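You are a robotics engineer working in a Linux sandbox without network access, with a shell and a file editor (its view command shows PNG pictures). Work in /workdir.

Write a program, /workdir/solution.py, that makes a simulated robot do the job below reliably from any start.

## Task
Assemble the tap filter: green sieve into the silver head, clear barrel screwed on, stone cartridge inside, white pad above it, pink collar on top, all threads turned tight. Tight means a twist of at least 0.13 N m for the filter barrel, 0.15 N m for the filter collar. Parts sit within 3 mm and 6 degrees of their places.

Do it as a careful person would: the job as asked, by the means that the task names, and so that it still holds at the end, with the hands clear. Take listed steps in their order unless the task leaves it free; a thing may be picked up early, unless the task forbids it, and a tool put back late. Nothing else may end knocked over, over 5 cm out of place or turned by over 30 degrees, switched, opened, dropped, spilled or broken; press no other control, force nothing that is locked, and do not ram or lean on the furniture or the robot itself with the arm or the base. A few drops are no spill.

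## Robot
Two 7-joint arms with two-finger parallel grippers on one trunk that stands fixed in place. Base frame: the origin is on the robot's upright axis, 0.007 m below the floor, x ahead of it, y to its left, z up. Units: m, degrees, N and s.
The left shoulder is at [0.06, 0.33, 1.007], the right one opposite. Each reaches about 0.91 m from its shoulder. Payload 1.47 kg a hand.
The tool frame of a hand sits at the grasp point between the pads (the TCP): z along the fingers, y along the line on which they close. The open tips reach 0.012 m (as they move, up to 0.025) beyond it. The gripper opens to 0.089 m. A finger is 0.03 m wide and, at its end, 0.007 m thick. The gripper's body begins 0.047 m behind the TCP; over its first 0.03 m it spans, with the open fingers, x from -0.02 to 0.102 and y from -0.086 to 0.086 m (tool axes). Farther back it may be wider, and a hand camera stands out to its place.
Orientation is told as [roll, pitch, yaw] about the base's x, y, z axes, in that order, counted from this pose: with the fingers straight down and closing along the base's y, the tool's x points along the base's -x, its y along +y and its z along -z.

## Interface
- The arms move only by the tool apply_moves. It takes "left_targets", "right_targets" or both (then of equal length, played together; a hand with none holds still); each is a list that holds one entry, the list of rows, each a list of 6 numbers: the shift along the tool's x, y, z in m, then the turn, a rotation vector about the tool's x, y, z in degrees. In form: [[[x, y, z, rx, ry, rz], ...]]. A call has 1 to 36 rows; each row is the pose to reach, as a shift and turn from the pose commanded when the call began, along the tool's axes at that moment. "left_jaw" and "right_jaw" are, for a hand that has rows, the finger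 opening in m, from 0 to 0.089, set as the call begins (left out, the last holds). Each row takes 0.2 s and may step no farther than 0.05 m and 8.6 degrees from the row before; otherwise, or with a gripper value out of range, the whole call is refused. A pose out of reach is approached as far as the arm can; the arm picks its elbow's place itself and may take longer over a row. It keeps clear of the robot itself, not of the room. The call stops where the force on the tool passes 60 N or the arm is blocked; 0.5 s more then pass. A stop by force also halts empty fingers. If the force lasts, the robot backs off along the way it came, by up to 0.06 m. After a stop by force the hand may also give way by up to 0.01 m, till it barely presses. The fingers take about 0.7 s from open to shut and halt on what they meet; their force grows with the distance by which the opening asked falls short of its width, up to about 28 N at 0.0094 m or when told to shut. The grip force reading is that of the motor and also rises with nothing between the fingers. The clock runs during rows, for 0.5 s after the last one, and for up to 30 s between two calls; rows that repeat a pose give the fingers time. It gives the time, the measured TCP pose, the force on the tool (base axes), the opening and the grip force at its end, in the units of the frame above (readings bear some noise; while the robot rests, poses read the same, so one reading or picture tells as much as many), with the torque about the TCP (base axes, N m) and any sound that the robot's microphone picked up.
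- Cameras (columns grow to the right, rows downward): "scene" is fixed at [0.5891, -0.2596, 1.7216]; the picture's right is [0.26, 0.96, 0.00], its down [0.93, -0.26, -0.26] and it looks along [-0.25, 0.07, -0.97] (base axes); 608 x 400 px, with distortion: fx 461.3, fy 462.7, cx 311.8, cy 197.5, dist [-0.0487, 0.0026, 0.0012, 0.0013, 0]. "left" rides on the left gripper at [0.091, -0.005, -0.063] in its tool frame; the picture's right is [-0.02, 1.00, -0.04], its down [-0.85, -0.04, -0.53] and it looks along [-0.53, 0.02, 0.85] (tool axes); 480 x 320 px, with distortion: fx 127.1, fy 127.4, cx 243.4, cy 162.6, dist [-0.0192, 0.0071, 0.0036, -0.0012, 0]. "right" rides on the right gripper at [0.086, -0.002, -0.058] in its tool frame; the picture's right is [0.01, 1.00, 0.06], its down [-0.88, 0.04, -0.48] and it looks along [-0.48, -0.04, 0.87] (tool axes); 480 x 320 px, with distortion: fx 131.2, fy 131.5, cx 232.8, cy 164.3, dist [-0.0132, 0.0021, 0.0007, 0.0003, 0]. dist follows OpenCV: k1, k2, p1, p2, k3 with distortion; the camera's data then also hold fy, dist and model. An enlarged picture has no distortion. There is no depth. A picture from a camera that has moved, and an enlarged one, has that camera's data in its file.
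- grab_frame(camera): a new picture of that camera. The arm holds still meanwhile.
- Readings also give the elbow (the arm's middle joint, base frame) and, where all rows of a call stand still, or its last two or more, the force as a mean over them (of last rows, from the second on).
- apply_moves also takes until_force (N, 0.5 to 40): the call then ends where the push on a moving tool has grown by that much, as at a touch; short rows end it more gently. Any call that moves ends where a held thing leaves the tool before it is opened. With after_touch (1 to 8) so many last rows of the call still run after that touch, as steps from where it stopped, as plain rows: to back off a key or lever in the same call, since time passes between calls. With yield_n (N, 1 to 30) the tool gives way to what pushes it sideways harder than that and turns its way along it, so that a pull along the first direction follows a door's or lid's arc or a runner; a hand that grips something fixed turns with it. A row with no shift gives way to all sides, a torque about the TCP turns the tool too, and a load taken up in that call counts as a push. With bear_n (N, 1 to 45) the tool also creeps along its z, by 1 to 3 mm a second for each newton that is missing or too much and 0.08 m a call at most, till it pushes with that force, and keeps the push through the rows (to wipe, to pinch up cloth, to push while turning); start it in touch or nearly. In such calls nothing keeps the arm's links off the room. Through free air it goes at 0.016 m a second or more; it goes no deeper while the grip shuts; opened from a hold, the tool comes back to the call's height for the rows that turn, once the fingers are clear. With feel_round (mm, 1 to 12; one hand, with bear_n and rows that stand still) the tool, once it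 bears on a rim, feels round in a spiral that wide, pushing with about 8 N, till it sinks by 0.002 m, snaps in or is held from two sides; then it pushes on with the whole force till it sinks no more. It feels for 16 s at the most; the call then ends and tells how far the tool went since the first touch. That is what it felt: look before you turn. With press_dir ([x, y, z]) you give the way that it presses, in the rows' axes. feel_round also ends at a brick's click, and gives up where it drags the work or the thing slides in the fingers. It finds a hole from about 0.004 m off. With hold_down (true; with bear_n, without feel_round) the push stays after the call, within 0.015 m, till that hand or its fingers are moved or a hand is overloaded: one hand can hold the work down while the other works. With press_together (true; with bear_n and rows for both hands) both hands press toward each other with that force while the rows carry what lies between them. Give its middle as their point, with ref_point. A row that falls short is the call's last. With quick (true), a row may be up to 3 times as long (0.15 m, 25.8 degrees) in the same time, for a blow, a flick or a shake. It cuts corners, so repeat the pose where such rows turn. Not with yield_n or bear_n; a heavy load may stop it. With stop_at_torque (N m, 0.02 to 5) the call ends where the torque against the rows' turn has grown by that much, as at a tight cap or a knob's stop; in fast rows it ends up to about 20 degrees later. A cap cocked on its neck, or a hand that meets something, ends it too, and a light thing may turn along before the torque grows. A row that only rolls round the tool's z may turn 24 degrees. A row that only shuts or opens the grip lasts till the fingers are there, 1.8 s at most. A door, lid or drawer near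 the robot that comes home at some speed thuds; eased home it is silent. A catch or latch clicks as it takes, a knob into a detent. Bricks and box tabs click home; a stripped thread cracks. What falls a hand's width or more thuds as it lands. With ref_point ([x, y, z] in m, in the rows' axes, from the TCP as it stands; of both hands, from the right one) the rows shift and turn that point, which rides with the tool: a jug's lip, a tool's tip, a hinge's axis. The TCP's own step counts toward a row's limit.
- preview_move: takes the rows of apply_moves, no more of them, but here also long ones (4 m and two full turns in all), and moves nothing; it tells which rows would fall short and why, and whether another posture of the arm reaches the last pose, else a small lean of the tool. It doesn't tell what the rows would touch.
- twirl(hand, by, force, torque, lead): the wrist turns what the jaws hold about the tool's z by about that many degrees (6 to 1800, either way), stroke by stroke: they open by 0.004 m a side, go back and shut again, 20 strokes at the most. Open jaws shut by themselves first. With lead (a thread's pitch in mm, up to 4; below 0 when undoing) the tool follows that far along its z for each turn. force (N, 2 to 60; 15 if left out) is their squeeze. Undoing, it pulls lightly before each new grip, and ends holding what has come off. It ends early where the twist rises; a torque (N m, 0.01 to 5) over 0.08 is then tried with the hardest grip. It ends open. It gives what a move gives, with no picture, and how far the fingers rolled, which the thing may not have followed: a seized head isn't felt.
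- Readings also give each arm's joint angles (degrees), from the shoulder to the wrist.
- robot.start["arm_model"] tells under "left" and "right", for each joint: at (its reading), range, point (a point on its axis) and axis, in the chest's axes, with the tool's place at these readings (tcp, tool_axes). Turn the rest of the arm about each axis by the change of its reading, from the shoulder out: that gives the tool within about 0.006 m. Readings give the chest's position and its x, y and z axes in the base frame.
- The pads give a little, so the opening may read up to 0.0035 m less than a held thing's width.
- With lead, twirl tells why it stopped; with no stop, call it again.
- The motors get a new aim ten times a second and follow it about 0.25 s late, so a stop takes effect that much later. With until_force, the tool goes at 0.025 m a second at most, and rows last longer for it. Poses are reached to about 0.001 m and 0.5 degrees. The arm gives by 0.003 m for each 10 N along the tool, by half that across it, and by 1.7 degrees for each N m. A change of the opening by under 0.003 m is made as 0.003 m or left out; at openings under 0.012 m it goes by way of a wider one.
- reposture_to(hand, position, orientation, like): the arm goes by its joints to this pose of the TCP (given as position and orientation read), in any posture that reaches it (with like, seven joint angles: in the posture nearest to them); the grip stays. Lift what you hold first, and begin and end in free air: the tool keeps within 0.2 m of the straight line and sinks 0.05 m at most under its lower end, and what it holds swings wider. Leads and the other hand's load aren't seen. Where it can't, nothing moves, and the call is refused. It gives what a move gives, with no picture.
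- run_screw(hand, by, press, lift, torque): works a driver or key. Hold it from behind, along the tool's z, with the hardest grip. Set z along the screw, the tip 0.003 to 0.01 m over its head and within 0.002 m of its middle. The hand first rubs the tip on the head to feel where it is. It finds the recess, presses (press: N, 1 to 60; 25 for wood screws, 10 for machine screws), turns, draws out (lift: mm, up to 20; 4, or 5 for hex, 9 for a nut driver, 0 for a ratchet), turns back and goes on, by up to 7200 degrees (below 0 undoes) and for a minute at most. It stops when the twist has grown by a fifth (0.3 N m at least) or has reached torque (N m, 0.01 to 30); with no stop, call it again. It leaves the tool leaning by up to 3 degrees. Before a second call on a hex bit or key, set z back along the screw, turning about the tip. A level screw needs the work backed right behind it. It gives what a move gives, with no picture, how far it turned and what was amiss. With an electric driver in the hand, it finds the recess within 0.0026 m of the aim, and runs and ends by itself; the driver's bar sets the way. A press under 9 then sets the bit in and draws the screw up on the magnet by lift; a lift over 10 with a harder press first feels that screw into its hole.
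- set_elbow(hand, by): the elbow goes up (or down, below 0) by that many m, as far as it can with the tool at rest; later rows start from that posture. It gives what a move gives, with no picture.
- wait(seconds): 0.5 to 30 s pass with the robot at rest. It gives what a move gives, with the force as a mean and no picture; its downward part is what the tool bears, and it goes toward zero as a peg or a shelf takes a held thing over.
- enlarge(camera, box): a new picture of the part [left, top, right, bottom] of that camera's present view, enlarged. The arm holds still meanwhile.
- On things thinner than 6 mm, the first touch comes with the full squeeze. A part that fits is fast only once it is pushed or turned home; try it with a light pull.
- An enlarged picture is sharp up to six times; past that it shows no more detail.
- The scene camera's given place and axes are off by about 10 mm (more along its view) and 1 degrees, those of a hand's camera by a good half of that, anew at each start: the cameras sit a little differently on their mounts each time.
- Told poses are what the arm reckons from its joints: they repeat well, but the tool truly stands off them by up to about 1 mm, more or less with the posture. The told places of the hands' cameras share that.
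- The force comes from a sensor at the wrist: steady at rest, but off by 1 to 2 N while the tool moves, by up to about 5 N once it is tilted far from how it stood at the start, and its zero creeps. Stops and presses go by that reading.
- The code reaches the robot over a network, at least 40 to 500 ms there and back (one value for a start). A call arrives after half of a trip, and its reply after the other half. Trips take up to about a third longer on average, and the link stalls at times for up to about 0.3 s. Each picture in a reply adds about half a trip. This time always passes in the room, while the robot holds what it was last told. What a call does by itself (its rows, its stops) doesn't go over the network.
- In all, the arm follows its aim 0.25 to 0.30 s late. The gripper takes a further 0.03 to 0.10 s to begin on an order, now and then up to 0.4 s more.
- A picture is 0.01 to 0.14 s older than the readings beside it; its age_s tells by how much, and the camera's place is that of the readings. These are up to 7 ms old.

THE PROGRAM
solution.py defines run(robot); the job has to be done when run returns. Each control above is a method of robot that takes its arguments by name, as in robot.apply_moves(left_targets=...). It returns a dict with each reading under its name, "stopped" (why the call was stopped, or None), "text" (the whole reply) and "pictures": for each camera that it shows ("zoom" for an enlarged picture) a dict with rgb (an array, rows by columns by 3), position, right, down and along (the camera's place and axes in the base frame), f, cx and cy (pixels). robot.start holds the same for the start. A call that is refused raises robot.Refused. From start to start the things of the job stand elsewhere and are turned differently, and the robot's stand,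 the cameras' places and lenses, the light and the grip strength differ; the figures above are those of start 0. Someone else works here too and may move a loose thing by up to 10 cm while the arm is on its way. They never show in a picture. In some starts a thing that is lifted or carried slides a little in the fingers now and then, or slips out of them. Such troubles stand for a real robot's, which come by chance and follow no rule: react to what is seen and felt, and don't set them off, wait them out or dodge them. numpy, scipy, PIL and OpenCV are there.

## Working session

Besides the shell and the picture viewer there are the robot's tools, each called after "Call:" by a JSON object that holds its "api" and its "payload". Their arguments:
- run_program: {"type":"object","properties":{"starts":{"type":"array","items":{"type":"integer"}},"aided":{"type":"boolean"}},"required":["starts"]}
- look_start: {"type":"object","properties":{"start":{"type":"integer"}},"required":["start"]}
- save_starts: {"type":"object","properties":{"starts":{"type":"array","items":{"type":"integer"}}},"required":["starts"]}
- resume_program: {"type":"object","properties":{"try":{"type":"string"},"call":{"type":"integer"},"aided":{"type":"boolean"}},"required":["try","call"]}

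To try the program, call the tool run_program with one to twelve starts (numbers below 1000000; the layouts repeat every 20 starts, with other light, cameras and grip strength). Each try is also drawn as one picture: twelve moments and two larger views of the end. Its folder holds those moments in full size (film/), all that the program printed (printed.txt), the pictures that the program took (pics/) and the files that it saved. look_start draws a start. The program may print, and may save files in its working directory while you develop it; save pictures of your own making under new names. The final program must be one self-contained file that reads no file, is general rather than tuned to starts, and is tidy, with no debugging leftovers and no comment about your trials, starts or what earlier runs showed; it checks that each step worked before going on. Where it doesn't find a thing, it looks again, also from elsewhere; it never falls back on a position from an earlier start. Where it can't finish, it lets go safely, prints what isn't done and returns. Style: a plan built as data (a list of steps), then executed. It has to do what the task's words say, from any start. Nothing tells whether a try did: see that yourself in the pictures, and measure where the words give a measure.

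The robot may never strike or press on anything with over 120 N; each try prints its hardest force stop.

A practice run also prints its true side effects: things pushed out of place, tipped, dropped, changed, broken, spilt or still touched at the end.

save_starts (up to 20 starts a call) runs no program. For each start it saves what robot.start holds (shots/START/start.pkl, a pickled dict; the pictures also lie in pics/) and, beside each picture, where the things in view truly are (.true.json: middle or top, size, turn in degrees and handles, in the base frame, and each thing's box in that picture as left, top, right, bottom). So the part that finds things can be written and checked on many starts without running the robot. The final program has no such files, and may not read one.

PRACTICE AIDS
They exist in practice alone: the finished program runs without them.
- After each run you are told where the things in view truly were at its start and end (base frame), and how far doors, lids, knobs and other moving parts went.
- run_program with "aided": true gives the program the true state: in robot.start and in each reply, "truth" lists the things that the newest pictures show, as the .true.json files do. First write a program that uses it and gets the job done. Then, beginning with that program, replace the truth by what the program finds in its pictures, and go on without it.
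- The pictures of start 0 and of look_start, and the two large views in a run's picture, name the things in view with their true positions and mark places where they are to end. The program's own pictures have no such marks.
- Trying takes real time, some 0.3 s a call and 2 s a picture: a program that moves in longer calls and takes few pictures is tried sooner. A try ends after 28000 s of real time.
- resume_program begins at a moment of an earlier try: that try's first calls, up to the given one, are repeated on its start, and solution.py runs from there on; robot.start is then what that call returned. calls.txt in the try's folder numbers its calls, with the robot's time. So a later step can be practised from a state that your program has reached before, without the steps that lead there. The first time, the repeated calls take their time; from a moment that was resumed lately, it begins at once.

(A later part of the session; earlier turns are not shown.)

```bash
cd /workdir && cat src/30_arm.py
```

```text
# ---------------------------------------------------------------- the arms

OPEN = 0.089
ROWS_PER_CALL = 36
JOINT_LOW = np.array([-160, -60, -160, 32, -160, -85, -158])
JOINT_HIGH = np.array([160, 110, 160, 172, 160, 165, 158])
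UPPER_ARM = np.arange(7) == 2  # the joint that swings the elbow aside


def finger_reach(gap):
    """How far the fingertips, which swing on links, stand beyond the TCP."""
    return np.sqrt(0.055 ** 2 - (gap / 2 - 0.0095) ** 2) - 0.030


def within_limits(joints):
    return joints is not None and np.all(joints > JOINT_LOW) and np.all(joints < JOINT_HIGH)


class Kinematics:
    """Foresees the joint angles and the room that an arm takes along a path."""

    def __init__(self, model, chest):
        self.rest = np.array(model["at"])
        self.points = np.array(model["point"]) + chest
        self.axes = np.array(model["axis"]) / length(model["axis"])[:, None]
        self.tcp = np.array(model["tcp"]) + chest
        self.tool = Rotation.from_matrix(np.array(model["tool_axes"]).T).as_matrix()
        self.shoulder = self.points[1]

    def forward(self, joints):
        """The TCP, the tool's axes, and a point and the axis of each joint."""
        turns = turn(self.axes * (joints - self.rest)[:, None])
        rotation, shift = np.eye(3), np.zeros(3)
        points, axes = np.empty((7, 3)), np.empty((7, 3))
        for i in range(7):
            points[i], axes[i] = rotation @ self.points[i] + shift, rotation @ self.axes[i]
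            rotation = rotation @ turns[i]
            shift = points[i] - rotation @ self.points[i]
        return rotation @ self.tcp + shift, rotation @ self.tool, points, axes

    def solve(self, joints, pose, hold_upper_arm=False, rounds=10):
        """The nearest joint angles that reach the pose, or None."""
        goal_axes = axes_of(pose)
        for _ in range(rounds):
            tcp, tool, points, axes = self.forward(joints)
            miss = np.r_[pose[:3] - tcp, 0.3 * np.radians(turn_vector(goal_axes @ tool.T))]
            if length(miss) < 0.5 * MM:
                return joints
            jacobian = np.vstack([np.cross(axes, tcp - points).T, 0.3 * axes.T]) * ~(UPPER_ARM & hold_upper_arm)
            change = jacobian.T @ np.linalg.solve(jacobian @ jacobian.T + 1e-5 * np.eye(6), miss)
            joints = joints + np.degrees(change * min(1, 0.3 / np.abs(change).max()))
        return None

    def upright_posture(self, pose):
        """Joint angles for the pose with the elbow straight above the arm's line."""
        swing = bearing(pose[:3] - self.shoulder) * self.axes[0, 2]
        joints = self.solve(np.array([swing, 0, 0, 110, 0, 70, 0.0]), pose, hold_upper_arm=True, rounds=100)
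        return None if joints is None else (joints + 180) % 360 - 180

    def follow(self, joints, corners, upright=False):
        """Poses along the corners, each with its joint angles; none if the arm cannot follow."""
        track, pauses = [], int(upright * abs(joints[2]) / 10) + 1
        for pose in along([corners[0]] * pauses + list(corners), 0.04, 12):
            start = joints - upright * np.clip(joints, -10, 10) * UPPER_ARM
            ahead = self.solve(start, pose, upright)
            if ahead is None or np.abs(ahead - joints).max() > 35:
                return []
            if np.any(ahead < np.minimum(JOINT_LOW, joints - 1)) or np.any(ahead > np.maximum(JOINT_HIGH, joints + 1)):
                return []
            joints = ahead
            track.append((pose, joints))
        return track

    def balls(self, joints):
        """Balls (x, y, z, radius) that cover the elbow, the forearm and the wrist."""
        tcp, tool, points, axes = self.forward(joints)
        elbow, wrist = points[3], points[5]
        forearm = axes[4] * np.sign(axes[4] @ (elbow - wrist))
        upper_arm = axes[2] * np.sign(axes[2] @ (elbow - self.shoulder))
        centres = [self.shoulder + 0.22 * upper_arm, elbow + 0.04 * axes[3], elbow - 0.04 * axes[3],
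                   wrist + 0.27 * forearm, wrist + 0.18 * forearm, wrist + 0.09 * forearm,
                   wrist + 0.04 * axes[5], wrist - 0.04 * axes[5],
                   tcp - 0.27 * tool[:, 2], tcp - 0.21 * tool[:, 2]]
        return np.c_[centres, [0.06, 0.06, 0.06, 0.06, 0.055, 0.07, 0.055, 0.055, 0.05, 0.045]]


@dataclass
class Load:
    """A thing in the fingers. Places and directions are in the tool's frame."""
    shape: Shape
    scale: float
    tilt: float            # of the hand, when it holds the thing upright
    foot: np.ndarray
    axis: np.ndarray
    seen_foot: np.ndarray  # where the camera's slanting view puts the foot

    def pose(self, foot, yaw):
        """The hand's pose that has the thing upright with its foot there."""
        return placing(self.foot, foot, yaw, self.tilt)

    def balls(self):
        radius, height = self.shape.width / 2 * self.scale * MM, self.shape.height * self.scale * MM
        centres = box_around(5 * MM * UP, radius - 5 * MM, height - 10 * MM)
        return np.c_[self.foot + centres @ axes_of(make_pose(UP, 0, self.tilt)), np.full(len(centres), 7 * MM)]


class Arm:
    """One arm with its gripper and its camera."""

    def __init__(self, robot, side, readings):
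        self.robot, self.side, self.readings = robot, side, readings
        self.model = Kinematics(robot.start["arm_model"][side], np.array(readings["chest position"]))
        self.lens = robot.start["pictures"][side]
        self.mount = self.axes.T @ (np.array(self.lens["position"]) - self.position)
        self.mount_axes = self.axes.T @ np.column_stack([self.lens[k] for k in ("right", "down", "along")])
        self.camera_error, self.calibrated = np.zeros(6), False
        self.load, self.partner, self.jaw_middle = None, None, 0.0
        self.aim = pose_of(self.position, self.axes, self.easy_yaw(self.position))

    def reading(self, name):
        return np.array(self.readings[f"{self.side}_{name}"], float)

    @property
    def position(self):
        return self.reading("position")

    @property
    def axes(self):
        return Rotation.from_euler("xyz", self.reading("orientation"), degrees=True).as_matrix() @ FINGERS_DOWN

    @property
    def joints(self):
        return self.reading("joint angles")

    @property
    def gap(self):
        return float(self.reading("finger_gap"))

    @property
    def load_foot(self):
        return self.position + self.axes @ self.load.foot

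    def easy_yaw(self, position):
        """The yaw at which the wrist is in the middle of its travel."""
        return bearing(position[:2] - self.model.shoulder[:2]) + 180

    def unwound(self, position):
        """A pose there with the wrist turned part of the way toward the middle of its travel."""
        wrist_axis = self.model.forward(self.joints)[3][6]
        return make_pose(position, self.aim[5] - 0.4 * self.joints[6] * wrist_axis[2])

    def yaws(self, position, step=15):
        """The yaws that the wrist allows there, the nearest to its present one first."""
        return sorted(self.easy_yaw(position) + np.arange(-135, 136, step), key=lambda yaw: abs(yaw - self.aim[5]))

    def hand_balls(self, gap):
        """Balls (x, y, z, radius) in the tool's frame that cover the gripper and its camera."""
        tip, half = finger_reach(gap), gap / 2
        balls = [(x, side * (half + 0.004), z, 0.006) for side in (-1, 1)
                 for x in (-0.01, 0, 0.01) for z in (tip - 0.005, tip - 0.018)]
        for side in (-1, 1):
            balls += [(0, side * (half + 0.004), -0.008, 0.014), (0, side * (half + 0.008), -0.027, 0.014),
                      (0, side * (0.028 + 0.4 * gap), -0.043, 0.013), (0, side * (0.046 + 0.3 * gap), -0.06, 0.014),
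                      (0, side * 0.028, -0.072, 0.03), (0, side * 0.025, -0.1, 0.032)]
        camera = self.mount + [0.008, 0, -0.012]
        balls += [(0, 0, -0.072, 0.03), (0, 0, -0.135, 0.045), (0, 0, -0.165, 0.045), (0, 0.045, -0.16, 0.015),
                  (-0.04, 0, -0.092, 0.021), (-0.04, 0, -0.11, 0.021), (*camera, 0.023),
                  (0.072, 0, -0.1, 0.014), (0.05, 0, -0.125, 0.014)]
        return np.array(balls)

    def call(self, control, **arguments):
        try:
            return getattr(self.robot, control)(**arguments)
        except self.robot.Refused as refusal:
            raise Setback(f"{control} was refused: {refusal}") from refusal

    def take_aim_from_readings(self):
        self.aim = pose_of(self.position, self.axes, self.aim[5])

    def take_in(self, reply, pose):
        """Notes the reply to a move toward this pose. Returns why the robot stopped early, or None."""
        self.readings.update(reply)
        self.aim = pose
        if reply["stopped"]:
            self.take_aim_from_readings()
            if self.load and "left the tool" in reply["stopped"]:
                lost, self.load = self.load, None
                raise Setback(f"the {lost.shape.name} slipped out of the fingers")
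        return reply["stopped"]

    def play(self, poses, jaw=None, **options):
        """Runs through the poses. Returns why the robot stopped early, or None."""
        if jaw is not None:
            options[f"{self.side}_jaw"] = float(np.clip(jaw, 0, OPEN))
        for first in range(0, len(poses), ROWS_PER_CALL):
            batch, axes = np.array(poses[first:first + ROWS_PER_CALL]), axes_of(self.aim)
            rows = np.c_[(batch[:, :3] - self.aim[:3]) @ axes, turn_vector(axes.T @ axes_of(batch))]
            reply = self.call("apply_moves", **{f"{self.side}_targets": [rows.round(6).tolist()]}, **options)
            if self.take_in(reply, batch[-1]):
                if "stop_at_torque" in options:
                    self.partner.take_aim_from_readings()
                return reply["stopped"]
        return None

    def move(self, *corners, step=0.03, jaw=None):
        """Goes through free air by way of these poses."""
        goal = corners[-1]
        stopped = self.play(along([self.aim, *corners], step), jaw)
        if not stopped and length(self.position - goal[:3]) > 2 * MM:
            stopped = self.play([goal] * 3)
        if not stopped and length(self.position - goal[:3]) > 2 * MM:
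            self.take_aim_from_readings()
            if length(self.position - goal[:3]) < 0.02:
                stopped = self.play([goal] * 3)
        if stopped or length(self.position - goal[:3]) > 5 * MM:
            self.take_aim_from_readings()
            raise Setback(stopped or f"the {self.side} hand fell short of its pose")

    def draw_back(self, distance):
        """Goes back along the fingers by this distance, or as far as the arm can."""
        self.play(between(self.aim, backed(self.aim, distance), 0.02))
        self.take_aim_from_readings()

    def feel(self, goal, slow=0.0):
        """Goes to the pose, creeping over the last stretch, and stops at a touch. Returns whether it touched."""
        start, way = self.aim, goal - self.aim
        near = goal - way * min(1, slow / length(way[:3]))
        touched = self.play(np.vstack([between(start, near, 4 * MM), between(near, goal, MM)]), until_force=3.0)
        if touched:
            self.aim = start + way * ((self.position - start[:3]) @ way[:3]) / length(way[:3]) ** 2
        return bool(touched)

    def line_up(self, place):
        """Brings the load down to this place, truly upright, making up for what the arm misses on the way."""
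        misses = []
        for height in (0.009, 0.007, 0.005, 0.003):
            self.move(self.load.pose(place + height * UP, self.aim[5]), step=0.015)
            misses.append(np.r_[self.load_foot - place - height * UP, lean_of(self.axes @ self.load.axis)])
        miss = np.mean(misses, axis=0)
        pose = self.load.pose(place, self.aim[5])
        self.move(shifted(pose - miss, (axes_of(pose) - axes_of(pose - miss)) @ self.load.foot))
        note("lined up", miss[:5] / [MM, MM, MM, 1, 1], (self.position + self.axes @ self.load.foot - place) / MM, lean_of(self.axes @ self.load.axis)[:2])

    def set_jaw(self, opening):
        self.play([self.aim] * 3, jaw=opening)

    def squeeze(self, width):
        """Grips a rigid thing of this width."""
        self.set_jaw(width - 0.011)
        if abs(self.gap - width) > 4.5 * MM:
            raise Setback(f"the {self.side} fingers closed to {self.gap / MM:.0f} mm instead of {width / MM:.0f} mm")

    def pinch(self, width):
        """Takes a soft thing of this width so lightly that it hardly buckles."""
        for opening in (width + 7 * MM, width + 2.5 * MM, width - 1.5 * MM):
            self.set_jaw(opening)

    def reposture(self, pose, joints=None):
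        """Goes to the pose by the joints, to these angles or to the upright posture."""
        joints = self.model.upright_posture(pose) if joints is None else joints
        if joints is None:
            raise Setback(f"a pose is out of the {self.side} arm's reach")
        orientation = Rotation.from_matrix(axes_of(pose) @ FINGERS_DOWN).as_euler("xyz", degrees=True)
        reply = self.call("reposture_to", hand=self.side, position=pose[:3].tolist(),
                          orientation=orientation.tolist(), like=joints.tolist())
        if self.take_in(reply, pose):
            raise Setback(reply["stopped"])

    def walk(self, *corners):
        """Raises the elbow, which wanders in plain moves, and keeps it upright on the way through these poses."""
        track = self.model.follow(self.joints, [self.aim, *corners], upright=True)
        if not track:
            raise Setback(f"the {self.side} arm cannot follow its way")
        note("walk", self.side, len(track), self.joints.round())
        for pose, joints in track:
            self.reposture(pose, joints)
        note("walked", self.joints.round(), (self.position - self.aim[:3]) / MM)

    def picture(self):
        return Picture(self, self.call("grab_frame", camera=self.side)["pictures"][self.side])

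    def close_up(self, points):
        """An enlarged picture that frames these points."""
        right, down, ahead = (self.axes @ self.mount_axes).T
        frame = Picture(self, {**self.lens, "position": self.position + self.axes @ self.mount,
                               "right": right, "down": down, "along": ahead})
        size = np.array(frame.rgb.shape[1::-1])
        pixels = np.clip(frame.project(points), 0, size)
        span = pixels.max(axis=0) - pixels.min(axis=0)
        span = size * np.clip((span / size).max(), 1 / 6, 1)
        corner = np.clip((pixels.max(axis=0) + pixels.min(axis=0) - span) / 2, 0, size - span)
        box = np.r_[corner, corner + span].round().astype(int).tolist()
        return Picture(self, self.call("enlarge", camera=self.side, box=box)["pictures"]["zoom"])
```

```bash
cd /workdir && cat src/40_room.py
```

```text
# ---------------------------------------------------------------- keeping clear of things

SILL_DEPTH, SILL_HEIGHT, SILL_THICKNESS = 0.062, 0.27, 0.04
BARE_WIDTH, FLAT_CLUTTER = 0.52, 0.016  # farther from the wall than that, things of this height may lie unseen
ARM_MARGIN, TRAVEL_MARGIN, WORK_MARGIN = 0.012, 0.015, 0.006


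class Room:
    """The counter's corner and what stands there.

    The room's own coordinates run from where the side wall meets the front edge:
    into the counter, away from the wall, and up.
    """

    def __init__(self, corner, heading):
        self.corner, self.heading = corner, heading
        self.posts = {}
        self.seen_depth, self.cooker = 0.38, None
        self.doubt = 0.025  # how wrong all these places may be
        self.leeway = 0.0   # how much nearer than usual the hands may come to things that stand loose

    def local(self, points):
        return (points - self.corner) @ turn(self.heading * UP)

    def world(self, points):
        return np.asarray(points) @ turn(self.heading * UP).T + self.corner

    def mark(self, name, foot, radius, height):
        """Notes an upright cylinder that the hands have to keep clear of."""
        self.posts[name] = np.array([foot[0], foot[1], radius, height])
        self.seen_depth = max(self.seen_depth, self.local(foot)[0] + 0.05)

    def foot(self, name):
        return np.r_[self.posts[name][:2], self.corner[2]]

    def clearance(self, balls, ignore=()):
        """The distance from each ball to the wall, the sill, the posts, and the unseen rear."""
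        depth, offset, height = np.moveaxis(self.local(balls[..., :3]), -1, 0)
        sill = np.hypot(np.maximum(offset - SILL_DEPTH, 0),
                        np.maximum(np.abs(height - SILL_HEIGHT) - SILL_THICKNESS / 2, 0))
        rear = self.seen_depth - depth
        if self.cooker is not None:
            behind, beside = depth - self.cooker[0], offset - self.cooker[1]
            rear = np.maximum(rear, np.minimum(np.hypot(behind, beside) - COOKER_REACH, COOKER_REACH - beside))
        distance = np.min([offset, sill, rear], axis=0)
        for name, (x, y, radius, top) in self.posts.items():
            if name not in ignore:
                aside, above = np.hypot(balls[..., 0] - x, balls[..., 1] - y) - radius, height - top
                distance = np.minimum(distance, np.hypot(np.maximum(aside, 0), np.maximum(above, 0)) + self.leeway)
        return distance - balls[..., 3] - self.doubt

    def hand_clearance(self, arm, poses, gap, ignore=()):
        """For each pose, the least distance from the hand and its load to anything."""
        poses = np.atleast_2d(poses)
        shape = arm.hand_balls(gap)
        behind_fingers = shape[:, 2] < -0.05
        if arm.load:
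            shape = np.vstack([shape, arm.load.balls()])
        centres = poses[:, None, :3] + shape[:, :3] @ axes_of(poses).transpose(0, 2, 1)
        balls = np.dstack([centres, np.broadcast_to(shape[:, 3], centres.shape[:2])])
        body = balls[:, np.flatnonzero(behind_fingers)]
        _, offset, height = np.moveaxis(self.local(body[..., :3]), -1, 0)
        over_counter = (height - body[..., 3] - FLAT_CLUTTER * (offset > BARE_WIDTH)).min(axis=1)
        return np.minimum(self.clearance(balls, ignore).min(axis=1), over_counter)

    def arm_follows(self, arm, joints, corners, upright=False, stray=90):
        """Whether the arm, from these joint angles, can take the hand along the corners and stay clear of things."""
        track = np.array([joints] + [ahead for _, ahead in arm.model.follow(joints, corners, upright)])
        if len(track) == 1 or np.abs(track[:, UPPER_ARM]).max() > stray:
            return False
        room = self.clearance(np.array([arm.model.balls(angles) for angles in track])).min(axis=1)
        return room.min() >= min(ARM_MARGIN, room[0] - 2 * MM)

    def allows(self, arm, path, gap, ignore=()):
        """Whether hand and arm have room along this path, if the elbow is upright at its start."""
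        if self.hand_clearance(arm, along([path[0], *path], 0.01), gap, ignore).min() < WORK_MARGIN:
            return False
        joints = arm.model.upright_posture(path[0])
        return (within_limits(joints) and self.clearance(arm.model.balls(joints)).min() > ARM_MARGIN
                and self.arm_follows(arm, joints, path))

    def is_open(self, arm, corners):
        """Whether the arm can go straight through these poses from where it stands."""
        return (self.hand_clearance(arm, along([arm.aim, *corners], 0.01), arm.gap).min() > WORK_MARGIN
                and self.arm_follows(arm, arm.joints, [arm.aim, *corners]))

    def route(self, arm, path, gap):
        """The corners of a short way to the path's start that is free with the elbow upright, or None."""
        start, goal = arm.aim, path[0]
        ends = self.hand_clearance(arm, [start, goal], gap) - 2 * MM
        for widening, corners in itertools.product((0.1, 0.0), self.ways(start, goal)):
            poses = along([start, *corners], 0.01)
            from_ends = np.stack([length(poses[:, :3] - end[:3]) for end in (start, goal)], axis=1)
            margins = np.minimum(TRAVEL_MARGIN, (ends + widening * from_ends).min(axis=1))
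            if (np.all(self.hand_clearance(arm, poses, gap) >= margins)
                    and self.arm_follows(arm, arm.joints, [start, *corners, *path], upright=True)):
                return corners
        return None

    def ways(self, start, goal):
        """Ways from start to goal, shortest first: up, across (by way of a stop, or not) and down."""
        def at(pose, height):
            return shifted(pose, max(height - pose[2], 0) * UP)

        stops = [None] + [self.world([depth, offset, 0]) for depth in (-0.04, 0.08, 0.2) for offset in (0.2, 0.35, 0.5)]
        ways = [[goal]]
        for height, stop in itertools.product(self.corner[2] + np.array([0.07, 0.1, 0.13, 0.17, 0.22, 0.3]), stops):
            leave, arrive = at(start, height), at(goal, height)
            if stop is None:
                ways += [[leave, arrive, goal], [arrive, goal], [leave, goal]]
            else:
                ways += [[leave, np.r_[stop[:2], height, turned[3:]], arrive, goal] for turned in (start, goal)]
        ways = [[b for a, b in zip([start] + way, way) if np.abs(b - a).max() > 1e-9] or [goal] for way in ways]
        return sorted(ways, key=lambda way: length(np.diff([start] + way, axis=0)[:, :3]).sum() + 0.01 * len(way))

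    def on_counter(self, feet):
        depth, offset, _ = self.local(feet).T
        return (depth > -0.01) & (depth < 0.6) & (offset > -0.01) & (offset < 0.85)

    def crampedness(self, spots, ignore=()):
        """By how much each spot lacks a comfortable distance from things, the counter's edge and the wall."""
        depth, offset, _ = self.local(spots).T
        room = self.clearance(np.c_[spots, np.zeros(len(spots))], ignore)
        return np.maximum([0.07 - room, 0.08 - depth, (0.2 - offset) / 2], 0).sum(axis=0)

    def free_spots(self, near, reach, ignore=()):
        """Spots in the counter's front part with nothing within reach; the roomy ones near that place come first."""
        spots = self.world(list(itertools.product(np.arange(0.05, 0.28, 0.015), np.arange(0.13, BARE_WIDTH, 0.02), [0])))
        spots = spots[self.clearance(np.c_[spots, np.full(len(spots), reach)], ignore) > 0]
        return spots[np.argsort(length(spots - near) + 10 * self.crampedness(spots, ignore))]
```

```bash
cd /workdir && head -c 29000 src/50_job.py
```

```text
# ---------------------------------------------------------------- the job

USUAL_COUNTER_HEIGHT, USUAL_SCALE = 0.75, 0.97  # first guesses; both are measured
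OVERVIEWS = (([0.42, -0.12, 1.09], 200, 45), ([0.42, -0.12, 1.12], 170, 40),  # place, yaw and tilt
             ([0.45, 0.0, 1.12], 180, 30), ([0.4, -0.14, 1.12], 150, 35))
LOOKOUT_HEIGHT = 0.34
OVERHEAD_VIEW = 0.06  # how far the fingers stand beyond a thing when the camera is over it
SPARE_GAP = 0.02
TILTS = (0, 10, -10, 20, -20, 30, -30, 40, -40, 45, 50, 55, 60, 64)
HOLDER_TILT, HOLDER_YAWS = -60, (275, 265, 285, 250, 295, 235)
HOLD_HEIGHTS_AND_LEANS = ((0.025, 25), (0.035, 25), (0.045, 25), (0.05, 15), (0.07, 20), (0.1, 0), (0.125, 0), (0.15, 0))
FIRM_TWIST = 0.3
PITCH, BEARING = 2 * MM, 2.5 * MM
LEAST_STROKE = 10

# The hand's yaw, counted from its easiest, and where the part's top lies in the tool's frame.
CALIBRATION_VIEWS = ((0, (0.02, 0, 0.2)), (0, (0.03, 0.08, 0.07)), (115, (0.02, 0, 0.065)), (60, (0.08, 0, 0.075)),
                     (0, (0, 0, 0.065)), (0, (0.03, -0.08, 0.07)), (-60, (0.07, 0, 0.065)), (-115, (0.02, 0, 0.065)),
                     (-90, (0.02, 0, 0.2)))


@dataclass(frozen=True)
class Hold:
    """Where both hands hold the filter. It leans away from the left hand, whose camera then clears the counter."""
    foot: np.ndarray
    yaw: float  # of the left hand
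    lean: float

    @property
    def stroke(self):
        """The right hand's yaws at the start and at the end of a stroke."""
        return self.yaw - 90, self.yaw - 160

    def leaning(self, pose):
        return swung(pose, self.foot, self.lean * level(self.yaw + 90))


class Job:
    def __init__(self, robot):
        readings = dict(robot.start)
        self.left, self.right = Arm(robot, "left", readings), Arm(robot, "right", readings)
        self.left.partner, self.right.partner = self.right, self.left
        self.room = self.overview = None
        self.scale = USUAL_SCALE
        self.built = [HEAD]
        self.yaw_bias = 0

    @property
    def stack(self):
        """The shape of what has been put together so far."""
        return stacked(self.built)

    def size(self, usual):
        return usual * self.scale * MM

    def gap_for(self, shape):
        return self.size(shape.width) + SPARE_GAP

    def mark(self, shape, foot):
        self.room.mark(shape.name, foot, self.size(shape.width) / 2, self.size(shape.height))

    # ---- getting about

    def try_reach(self, arm, paths, gap, ignore=()):
        """Takes the hand to the start of the first path that it can get to and follow. Returns that path, or None."""
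        room = self.room
        if arm is self.left and self.right.load:
            room = copy.deepcopy(room)
            room.mark(self.right.load.shape.name, self.right.load_foot, 0.03, 0.5)
        for path in itertools.islice((path for path in paths if room.allows(arm, path, gap, ignore)), 12):
            corners = room.route(arm, path, gap)
            if corners:
                jaw = None if arm.load else gap
                if room.arm_follows(arm, arm.joints, [arm.aim, *corners, *path], stray=35):
                    arm.move(*corners, jaw=jaw)
                else:
                    arm.set_jaw(jaw)
                    arm.walk(*corners)
                return path
        return None

    def reach(self, arm, paths, gap, ignore=()):
        path = self.try_reach(arm, paths, gap, ignore)
        if path is None:
            raise Setback(f"the {arm.side} hand finds no free way")
        return path

    def rest(self, arm):
        """Puts the hand up beside the trunk, out of the other's way."""
        angles = (45, 30) if arm is self.left else self.room.heading + np.array([15, 30, 45, 60])
        places = [np.r_[arm.model.shoulder[:2], self.room.corner[2] + LOOKOUT_HEIGHT] + out * level(angle)
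                  for angle in angles for out in (0.3, 0.36, 0.42)]
        if length(arm.position - places).min() > 0.01:
            self.reach(arm, ([make_pose(place, arm.easy_yaw(place))] for place in places), 0.04)

    # ---- looking

    def find_room(self):
        """Brings both arms into their working posture and finds the counter's edge and the wall."""
        x, y, _ = self.right.position
        self.left.move(self.left.unwound([0.38, 0.28, 1.08]))
        self.right.move(self.right.unwound([x, np.clip(-0.14, y, y + 0.16), 1.09]), jaw=0.02)
        self.left.reposture(make_pose([0.36, 0.42, 1.08], 240))
        self.right.reposture(make_pose([0.28, -0.13, 1.08], 260))
        for place, yaw, tilt in OVERVIEWS:
            self.right.reposture(make_pose(place, yaw, tilt))
            self.overview = self.right.picture()
            corner = self.overview.counter_corner(USUAL_COUNTER_HEIGHT, np.arange(-35.0, 55.0))
            if corner:
                self.room = Room(*corner)
                return self.rest(self.left)
        raise Setback("the counter's edge and the wall are not in sight")

    def things_about(self):
        """The shapes of the filter and of the loose parts, but for what a hand holds."""
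        held = [arm.load.shape.name for arm in (self.left, self.right) if arm.load]
        shapes = [self.stack if part is self.built[-1] else part for part in PARTS if part not in self.built[:-1]]
        return [shape for shape in shapes if shape.name not in held]

    def recognise(self, pictures, shapes, allowed):
        """The feet of those shapes that the pictures show, by name; no two in one place."""
        feet = {}
        for shape in shapes:
            def possible(places):
                return np.all([allowed(shape, places)] + [length(places - foot) > 0.033 for foot in feet.values()], axis=0)
            scale = 1.0 if shape in (TIMER, JUG) else self.scale
            sighting = best_of(picture.find(shape, self.room.corner[2], scale, possible) for picture in pictures)
            if sighting:
                feet[shape.name] = sighting.fit[:3]
        return feet

    def pictures_from(self, offset):
        """Pictures of the counter, piece by piece, from high above and this far from the wall."""
        room, pictures = self.room, []
        for row, height in ((0.11, 0.03), (0.36, 0.09)):
            lookouts = ([make_pose(room.world([depth, offset, LOOKOUT_HEIGHT]), room.heading + 180,
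                                   min(45, 15 + np.degrees(np.arctan2(row - depth, 0.44))) - less)]
                        for depth in (0.0, 0.06, 0.12, -0.06, 0.18) for less in (0, 15))
            if self.try_reach(self.right, lookouts, 0.02):
                pictures += [self.right.close_up(box_around(room.world([row, column, 0]), 0.16, height))
                             for column in (0.16, 0.36, 0.56)]
        return pictures

    def survey(self):
        """Finds the parts and what stands near them, from up to three places."""
        room, pictures, shapes = self.room, [], self.things_about()
        for offset in (0.34, 0.2, 0.5):
            pictures += self.pictures_from(offset)
            feet = self.recognise(pictures, [TIMER, *shapes, JUG], lambda _, places: room.on_counter(places))
            if len(feet) == len(shapes) + 2:
                break
        if TIMER.name in feet:
            room.mark(TIMER.name, feet[TIMER.name], TIMER.width / 2 * MM, TIMER.height * MM)
        if JUG.name in feet:
            self.mark_jug(feet[JUG.name], pictures)
        for shape in shapes:
            if shape.name in feet:
                self.mark(shape, feet[shape.name])
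        missing = [shape.name for shape in shapes if shape.name not in feet]
        if missing:
            raise Setback("not found standing on the counter: " + ", ".join(missing))

    def mark_jug(self, foot, pictures):
        """Marks the jug, with a handle and a spout wherever they may be."""
        self.room.mark(JUG.name, foot, JUG.width / 2 * MM, JUG.height * MM)
        angles = np.arange(0, 360, 5)
        handles = foot + JUG_HANDLE[:, :1] * level(angles)[:, None] + JUG_HANDLE[:, 1:] * UP
        bars = np.max([picture.light_bars(handles) for picture in pictures], axis=0)
        for (angle, bar), (ear, out) in itertools.product(zip(angles, bars), JUG_EARS):
            self.room.posts.pop(f"{ear} {angle}", None)
            if bar >= bars.max() - 0.025:
                self.room.posts[f"{ear} {angle}"] = np.r_[(foot + out * level(angle))[:2], 0.013, JUG.height * MM]

    def glance(self, arm, shape):
        """Looks whether the thing and its neighbours are still where they were, and notes where they are now."""
        room = self.room
        picture = arm.close_up(box_around(room.foot(shape.name), 0.13, 0.03))

        def near_its_place(other, places):
            return (length(places - room.foot(other.name)) < 0.11) & (length(places - room.foot(shape.name)) < 0.13)
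        feet = self.recognise([picture], self.things_about(), near_its_place)
        for other in self.things_about():
            if other.name in feet:
                self.mark(other, feet[other.name])
        if shape.name not in feet:
            self.mark(shape, self.sight(arm, shape, room.foot(shape.name)).fit[:3])

    def sight(self, arm, shape, foot, doubt=0.012, axis=UP):
        """A close look at a thing that should have its foot about there; the fingers may hide some of it."""
        picture = arm.close_up(box_around(foot, self.size(shape.width) / 2 + doubt, self.size(shape.height), axis))
        outline = replace(shape, least_match=0.6 * shape.least_match, redness=ANY, blueness=ANY, lightness=ANY)
        sighting = picture.find(outline, foot[2], self.scale, lambda places: length(places - foot) < doubt, axis)
        if sighting is None:
            raise Setback(f"the {shape.name} is not to be seen where it should be")
        return sighting

    def feel_height(self, spots, lowest, highest, ignore=()):
        """Lowers the shut fingers onto the first spot that they can reach. Returns the height of the touch, or None."""
        arm, tips = self.right, finger_reach(0)
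        paths = ([make_pose(spot + (height + tips) * UP, yaw) for height in (highest + 0.012, lowest)]
                 for spot in spots for yaw in arm.yaws(spot)[:6])
        above, below = self.reach(arm, paths, 0.0, ignore)
        touched = arm.feel(below, slow=highest - lowest)
        height = arm.position[2] - tips
        arm.move(above)
        return height if touched else None

    def feel_counter(self):
        spots = self.room.free_spots(self.room.world([0.1, 0.3, 0]), 0.02)
        height = self.feel_height(spots, -0.03, 0.025)
        if height is None:
            raise Setback("the fingers felt no counter")
        self.room.corner[2] = height

    def calibrate(self, side):
        """Looks at one part from several poses to learn the camera's error and the parts' size."""
        arm = getattr(self, side)

        def views(shape):
            top = self.room.foot(shape.name) + self.size(shape.height) * UP
            poses = [placing(place, top, arm.easy_yaw(top) + yaw) for yaw, place in CALIBRATION_VIEWS]
            return [pose for pose in poses if self.room.allows(arm, [pose], 0.07)]
        shape = max(self.things_about(), key=lambda thing: len(views(thing)))
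        sightings = []
        note("calibrating on", shape.name)
        for pose in views(shape):
            if self.try_reach(arm, [[pose]], 0.07):
                sightings.append(self.sight(arm, shape, self.room.foot(shape.name), 0.025 if sightings else 0.04))
                arm.camera_error, self.scale, foot = solve_camera(sightings, self.room.corner[2])
                self.mark(shape, foot)
        if len(sightings) < 4:
            raise Setback(f"too few views for the {side} camera")
        arm.calibrated = True

    def redraw_room(self):
        """Finds the wall and the things again, now that the camera and the counter's height are known."""
        room = self.room
        found = self.overview.counter_corner(room.corner[2], room.heading + np.arange(-2, 2.5, 0.5))
        if found and length(found[0] - room.corner) < 0.05:
            room.corner, room.heading = found
        places = np.array(list(itertools.product(np.arange(0.45, 0.8, 0.005), np.arange(0.1, 0.4, 0.005), [0])))
        bodies = self.overview.light_bodies(room.world(places), COOKER_BASE)
        room.cooker = places[bodies.argmax()] if bodies.max() > 0.33 else None
        room.doubt = 0.01
        self.survey()
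        room.doubt = 0.0

    # ---- picking up and putting down

    def grasps(self, arm, shape, tilts):
        """Paths on which the open fingers come down round the thing, the roomiest and easiest first."""
        foot = self.room.foot(shape.name)
        easy, gap = arm.easy_yaw(foot) + self.yaw_bias, self.gap_for(shape)
        for tilt in tilts:
            sine, cosine = np.sin(np.radians(abs(tilt))), np.cos(np.radians(tilt))
            lowest = np.array([-0.012 * np.sign(tilt), 0, finger_reach(self.size(shape.width))])
            tips = foot + (self.size(shape.grip) + 0.003 * sine) * UP
            beyond = np.sign(tilt) * max(abs(tilt) - 40, 0) * MM / 4
            poses = np.array([placing(lowest, tips - beyond * level(yaw), yaw, tilt) for yaw in arm.yaws(foot, 5)])
            sight_lines = np.c_[poses[:, :3] + axes_of(poses) @ arm.mount / 2, np.full(len(poses), 0.012)]
            hand_room = self.room.hand_clearance(arm, poses, gap, [shape.name])
            room = np.minimum(hand_room, self.room.clearance(sight_lines, [shape.name])).clip(max=0.025)
            effort = (np.abs(poses[:, 5] - easy) + 0.3 * np.abs(poses[:, 5] - arm.aim[5])) / 10 - room / MM
            for index in np.argsort(effort):
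                if hand_room[index] > WORK_MARGIN:
                    yield [backed(poses[index], min(0.055 / cosine, 0.08)), poses[index]]

    def pick(self, arm, shape, tilts):
        """Picks the thing up. Returns False if this hand cannot get at it."""
        room, gap = self.room, self.gap_for(shape)
        for _ in range(4):
            foot = room.foot(shape.name)
            path = self.try_reach(arm, self.grasps(arm, shape, tilts), gap, [shape.name])
            if path is None:
                return False
            self.glance(arm, shape)
            moved = room.foot(shape.name) - foot
            if length(moved) < 0.004 and room.hand_clearance(arm, path, gap, [shape.name]).min() > WORK_MARGIN / 2:
                self.close_on(arm, shape, *(shifted(pose, moved) for pose in path))
                return True
        raise Setback(f"the {shape.name} does not stay in its place")

    def close_on(self, arm, shape, above, grasp):
        """Looks at the thing from overhead if there is room, comes down round it, grips it and lifts it a little."""
        foot = self.room.foot(shape.name)
        tilt = round(grasp[3:5] @ level(grasp[5] + 90)[:2])
        overhead = shifted(above, OVERHEAD_VIEW * level(above[5]))
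        if tilt == 0 and self.room.is_open(arm, [overhead, above]):
            arm.move(overhead)
            foot = self.sight(arm, shape, foot, 0.008).fit[:3]
            note("overhead", (foot - self.room.foot(shape.name)) @ arm.axes / MM)
        shift = foot - self.room.foot(shape.name) - arm.jaw_middle * arm.axes[:, 1]
        arm.move(shifted(above, shift))
        if arm.feel(shifted(grasp, shift)) and arm.position[2] > grasp[2] + 2 * MM:
            raise Setback(f"the fingers met something beside the {shape.name}")
        fit = self.sight(arm, shape, foot, 0.008).fit if tilt >= 0 else np.r_[foot, self.scale]
        note("pre", (fit[:3] - foot) @ arm.axes / MM, fit[3] / self.scale)
        (arm.pinch if shape is PAD else arm.squeeze)(self.size(shape.width))
        arm.load = Load(shape, fit[3], tilt, *np.array([foot - arm.position, UP, fit[:3] - arm.position]) @ arm.axes)
        arm.load.foot[1] = arm.jaw_middle
        del self.room.posts[shape.name]
        arm.move(shifted(above, shift) if tilt else backed(arm.aim, 0.02), step=0.01)

    def set_down(self, arm, spots):
        """Stands the load on the first of these spots that the hand can reach."""
        load = arm.load

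        def path(spot, yaw):
            down = load.pose(spot - 2 * MM * UP, yaw)
            return [shifted(down, 0.02 * UP), down, backed(down, 0.06)]
        paths = (path(spot, yaw) for spot in spots for yaw in arm.yaws(spot))
        _, down, away = self.reach(arm, paths, self.gap_for(load.shape))
        arm.feel(down, slow=0.008)
        self.mark(load.shape, down[:3] + axes_of(down) @ load.foot)
        self.let_go(arm, SPARE_GAP)
        arm.move(away)

    def let_go(self, arm, spare=0.012):
        arm.load = None
        arm.set_jaw(arm.gap + spare)

    def handy_spots(self, shape, near):
        """Free spots where the right hand can take the thing from straight above."""
        for spot in self.room.free_spots(near, 0.045):
            yaw = self.right.easy_yaw(spot)
            path = [make_pose(spot + 0.12 * UP - 0.015 * level(yaw), yaw), make_pose(spot + 0.025 * UP, yaw)]
            if self.room.allows(self.right, path, self.gap_for(shape) + 0.01):
                yield spot

    def lift(self, shape):
        """Picks the thing up with whichever hand can, and returns that hand."""
        for leeway, arm in itertools.product((0.0, 0.003, 0.007), (self.right, self.left)):
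            self.room.leeway = leeway
            if not any(self.room.allows(arm, path, self.gap_for(shape), [shape.name])
                       for path in self.grasps(arm, shape, TILTS)):
                continue
            self.rest(arm.partner)
            if not arm.calibrated:
                self.calibrate(arm.side)
            if self.pick(arm, shape, TILTS):
                self.room.leeway = 0.0
                return arm
        raise Setback(f"neither hand can get at the {shape.name}")

    def take(self, part):
        """Ends with the part in the right hand, gripped from straight above."""
        for _ in range(3):
            arm = self.lift(part)
            if arm is self.right and arm.load.tilt == 0:
                return
            self.set_down(arm, self.handy_spots(part, arm.position))
            self.rest(self.left)
        raise Setback(f"the {part.name} cannot be taken from above")

    def check_load(self):
        """Looks whether the right hand's load still sits as it was gripped, and notes how it has settled."""
        arm, load = self.right, self.right.load
        foot, axis = arm.position + arm.axes @ load.seen_foot, arm.axes @ load.axis
        sighting = self.sight(arm, load.shape, foot, 0.008, axis)
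        start = fits_at([sighting.foot(load.scale)], load.scale, axis)[0]
        fit, _ = sighting.picture.refine(load.shape.rings, start, (0, 1, 2, 4, 5), (2.0, 0.6))
        along_pads, between_pads, _ = (sighting.fit[:3] - foot) @ arm.axes
        note("load", load.shape.name, "lean", fit[4:], "told", start[4:], "3d", (fit[:3] - foot) @ arm.axes / MM, "upright", np.r_[along_pads, between_pads] / MM, sighting.fit[3] / load.scale)
        most_lean, most_shift = (3.5, 2.5 * MM) if load.shape.threaded else (8, 3.5 * MM)
        if length(fit[4:] - start[4:]) > most_lean or abs(along_pads) > most_shift:
            raise Setback(f"the {load.shape.name} has slid in the fingers")
        load.foot[1] = arm.jaw_middle = load.seen_foot[1] + between_pads
        if load.shape.threaded:
            load.foot[2] += np.clip(foot[2] - fit[2], 0, 2 * max(along_pads, 0))

    # ---- building

    def stroke(self, spot):
        """The longest run of falling yaws through which the right hand can turn over this spot."""
        yaws = self.right.easy_yaw(spot) + np.arange(128, -129, -8)
        poses = [make_pose(spot + 0.065 * UP, yaw) for yaw in yaws]
        free = self.room.hand_clearance(self.right, poses, 0.07, [HEAD.name]) > TRAVEL_MARGIN
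        runs = [[yaw for yaw, _ in run] for good, run in itertools.groupby(zip(yaws, free), lambda pair: pair[1]) if good]
        return max(runs, key=len, default=[])

    def holder_path(self, hold):
        """The path on which the left fingers come round the head, well below the barrel."""
        corner = [-0.015, 0, finger_reach(self.size(HEAD.width))]
        pose = hold.leaning(placing(corner, hold.foot + 0.004 * UP + 0.011 * level(hold.yaw), hold.yaw, HOLDER_TILT))
        return [backed(pose, 0.09), pose]

    def holds(self, spot):
        """The ways in which both hands can hold the filter over this spot, the lowest first."""
        for (height, lean), yaw in itertools.product(HOLD_HEIGHTS_AND_LEANS, HOLDER_YAWS):
            hold = Hold(spot + height * UP, yaw, lean)
            turning = [hold.leaning(make_pose(hold.foot + 0.08 * UP, end)) for end in hold.stroke]
            if (self.room.allows(self.left, self.holder_path(hold), 0.075, [HEAD.name])
                    and self.room.allows(self.right, turning, 0.06, [HEAD.name])):
                yield hold

    def can_work_at(self, spot, spare=0.02):
        """Whether both hands can do all their work on the filter at this spot, with so much room and reach to spare."""
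        room, yaws = self.room, self.stroke(spot)
        if room.local(spot)[0] < 0.04 or room.clearance(np.r_[spot, 0.04], [HEAD.name]) < spare or len(yaws) < 22:
            return False
        further = spot - spare * level(self.right.easy_yaw(spot))
        sweep = [make_pose(further + height * UP, yaws[end])
                 for height, end in ((0.17, 0), (0.04, 0), (0.04, -1), (0.17, -1))]
        views = ([make_pose(spot + (OVERHEAD_VIEW + spare) * level(yaw) + height * UP, yaw) for height in (0.06, 0.12)]
                 for yaw in yaws[:-LEAST_STROKE])
        return (room.allows(self.right, sweep, 0.05, [HEAD.name]) and any(self.holds(spot)) and any(self.holds(further))
                and any(room.allows(self.right, view, 0.075, [HEAD.name]) for view in views))

    def make_room(self):
        """Moves the head, with what is on it, to where both hands have room, unless it has that already."""
        foot = self.room.foot(HEAD.name)
        if self.can_work_at(foot, spare=0.01):
            return
        spots = self.room.free_spots((2 * self.room.world([0.13, 0.34, 0]) + foot) / 3, 0.06, [HEAD.name])
        spots = list(itertools.islice(filter(self.can_work_at, spots), 4))
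        if not spots:
            raise Setback("there is no free spot to work on")
        self.set_down(self.lift(self.stack), spots)
        self.rest(self.left)

    def bring_over(self, part, yaws):
        """Fetches the part and holds it just over the filter's opening. Returns the middle of that opening."""
        self.take(part)
        arm, load = self.right, self.right.load
        foot, rim = self.room.foot(HEAD.name), self.size(self.stack.height) * UP
        over = foot + rim + 0.014 * UP
        paths = ([load.pose(place, yaw) for place in (over + OVERHEAD_VIEW * level(yaw), over, foot + rim)]
                 for yaw in yaws(foot))
        self.reach(arm, paths, self.gap_for(part), [HEAD.name])
        foot = self.sight(arm, self.stack, foot).fit[:3]
        self.mark(self.stack, foot)
        if part is not PAD:
            self.check_load()
        arm.line_up(foot + rim + 0.005 * UP)
        return foot + rim

    def drop_in(self, part):
        """Lowers a loose insert into the opening, lets it go and feels that it is home."""
        arm = self.right
        if part not in self.built:
            self.lower_into(self.bring_over(part, arm.yaws))
            self.let_go(arm)
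            self.built.append(part)
            arm.move(shifted(arm.aim, 0.05 * UP))
        self.check_insert(part)

    def lower_into(self, opening):
        """Lowers the load until the fingertips are at the rim. Where it catches, it steps away from that side."""
        arm, above = self.right, self.right.aim
        depth = opening[2] + finger_reach(arm.gap) + MM
        for _ in range(4):
            free = arm.reading("torque")
            if not arm.feel(shifted(above, (depth - above[2]) * UP), slow=0.03) or arm.position[2] < depth + 2.5 * MM:
                return
            side = level(bearing(np.cross(UP, arm.reading("torque") - free)))
            note("RIM", arm.load.shape.name, arm.reading("torque") - free, arm.reading("force"), (arm.load_foot - opening) / MM, side)
            above = shifted(above, -0.7 * MM * side)
            arm.move(above)
        raise Setback(f"the {arm.load.shape.name} catches on the rim")

    def check_insert(self, part):
        foot, top = self.look_at_filter().fit[:3], self.size(part.seat + part.height)
        height = self.feel_height([foot], top - 0.006, top + 0.008, [HEAD.name])
        if height is None:
            self.built.remove(part)
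            raise Setback(f"the {part.name} is not in the filter")
        proud = height - foot[2] - top
        note("proud", part.name, proud / MM)
        if abs(proud) > 2.5 * MM:
            raise Setback(f"the {part.name} sits {proud / MM:+.0f} mm off its height")

    def look_at_filter(self):
        arm, foot = self.right, self.room.foot(HEAD.name)
        above = foot + (self.size(self.stack.height) + 0.06) * UP
        self.reach(arm, ([make_pose(above + 0.02 * level(yaw), yaw)] for yaw in arm.yaws(foot)), 0.06)
        sighting = self.sight(arm, self.stack, foot)
        self.mark(self.stack, sighting.fit[:3])
        return sighting

    def screw_on(self, part):
        """Sets a threaded part on the filter and runs it down until the head turns along."""
        if part in self.built:
            return
        arm, yaws = self.right, self.stroke(self.room.foot(HEAD.name))
        opening = self.bring_over(part, lambda _: yaws[:-LEAST_STROKE])
        load = arm.load
        note("hover", _head_seen(self))
        if not arm.feel(shifted(arm.aim, -0.013 * UP), slow=0.013):
            raise Setback(f"the {part.name} met no thread")
        note("caught", _head_seen(self))
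        note("touch", part.name, ((arm.position + arm.axes @ load.foot) - opening) / MM)
        foot = np.r_[opening[:2], arm.position[2] - load.foot[2]]
        sunk = self.turn_down(load, foot, [arm.aim[5]] + [yaw for yaw in yaws if yaw < arm.aim[5] - 1])
        foot[2] -= sunk
        note("first stroke", sunk / MM, (foot[2] - opening[2]) / MM)
        if max(sunk, opening[2] - foot[2]) < MM:
            raise Setback(f"the {part.name} rides on the rim")
        self.built.append(part)
        self.mark(self.stack, foot)
        seat, advance = self.room.corner[2] + self.size(part.seat), PITCH * (yaws[0] - yaws[-1]) / 360
        for _ in range(9):
            self.let_go(arm)
            arm.move(load.pose(foot, yaws[0]))
            arm.squeeze(self.size(part.width))
            sunk = self.turn_down(load, foot, yaws)
            foot[2] -= sunk
            note("stroke", (foot[2] - seat) / MM, sunk / advance)
            if foot[2] < seat - MM or (foot[2] < seat + 2 * MM and sunk < 0.6 * advance):
                break
        self.let_go(arm, SPARE_GAP)
        arm.move(shifted(arm.aim, 0.055 * UP))

    def turn_down(self, load, foot, yaws):
        """One stroke that bears lightly on the thread and follows it. Returns how far the part sank."""
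        arm = self.right
        poses = [load.pose(foot - (BEARING + PITCH * (yaws[0] - yaw) / 360) * UP, yaw) for yaw in yaws]
        arm.play(poses[:1] * 2)
        height = arm.position[2]
        arm.play(poses[1:], stop_at_torque=FIRM_TWIST)
        note("turned", arm.reading("force"), arm.reading("torque"), (arm.position - arm.aim[:3]) / MM)
        sunk = height - arm.position[2]
        arm.move(load.pose(foot - sunk * UP, arm.aim[5]))
        return sunk

    def tighten(self, torque):
        """Lifts the filter by its topmost part, holds the head with the left hand and twists."""
        right, left, spot = self.right, self.left, self.room.foot(HEAD.name)
        if not self.pick(right, self.stack, [0]):
            raise Setback("the filter cannot be gripped from above")
        load = right.load
        for hold in self.holds(spot):
            if (self.try_reach(right, [[hold.leaning(load.pose(hold.foot, end)) for end in hold.stroke]], right.gap)
                    and self.try_reach(left, [self.holder_path(hold)], 0.075, [HEAD.name])):
                break
        else:
            raise Setback("there is no room to hold the filter with both hands")
        note("hold", hold.foot[2] - spot[2], hold.lean, hold.yaw)
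        self.check_load()
        hold = replace(hold, foot=right.load_foot)
        away, grip = self.holder_path(hold)
        if left.feel(grip):
            raise Setback("the left fingers met something on their way to the head")
        self.twist(hold, torque)
        left.move(away)
        self.rest(left)
        self.set_down(right, [spot])

    def twist(self, hold, torque):
        """Turns against the left hand's hold, stroke by stroke, until the thread bears well ove
```

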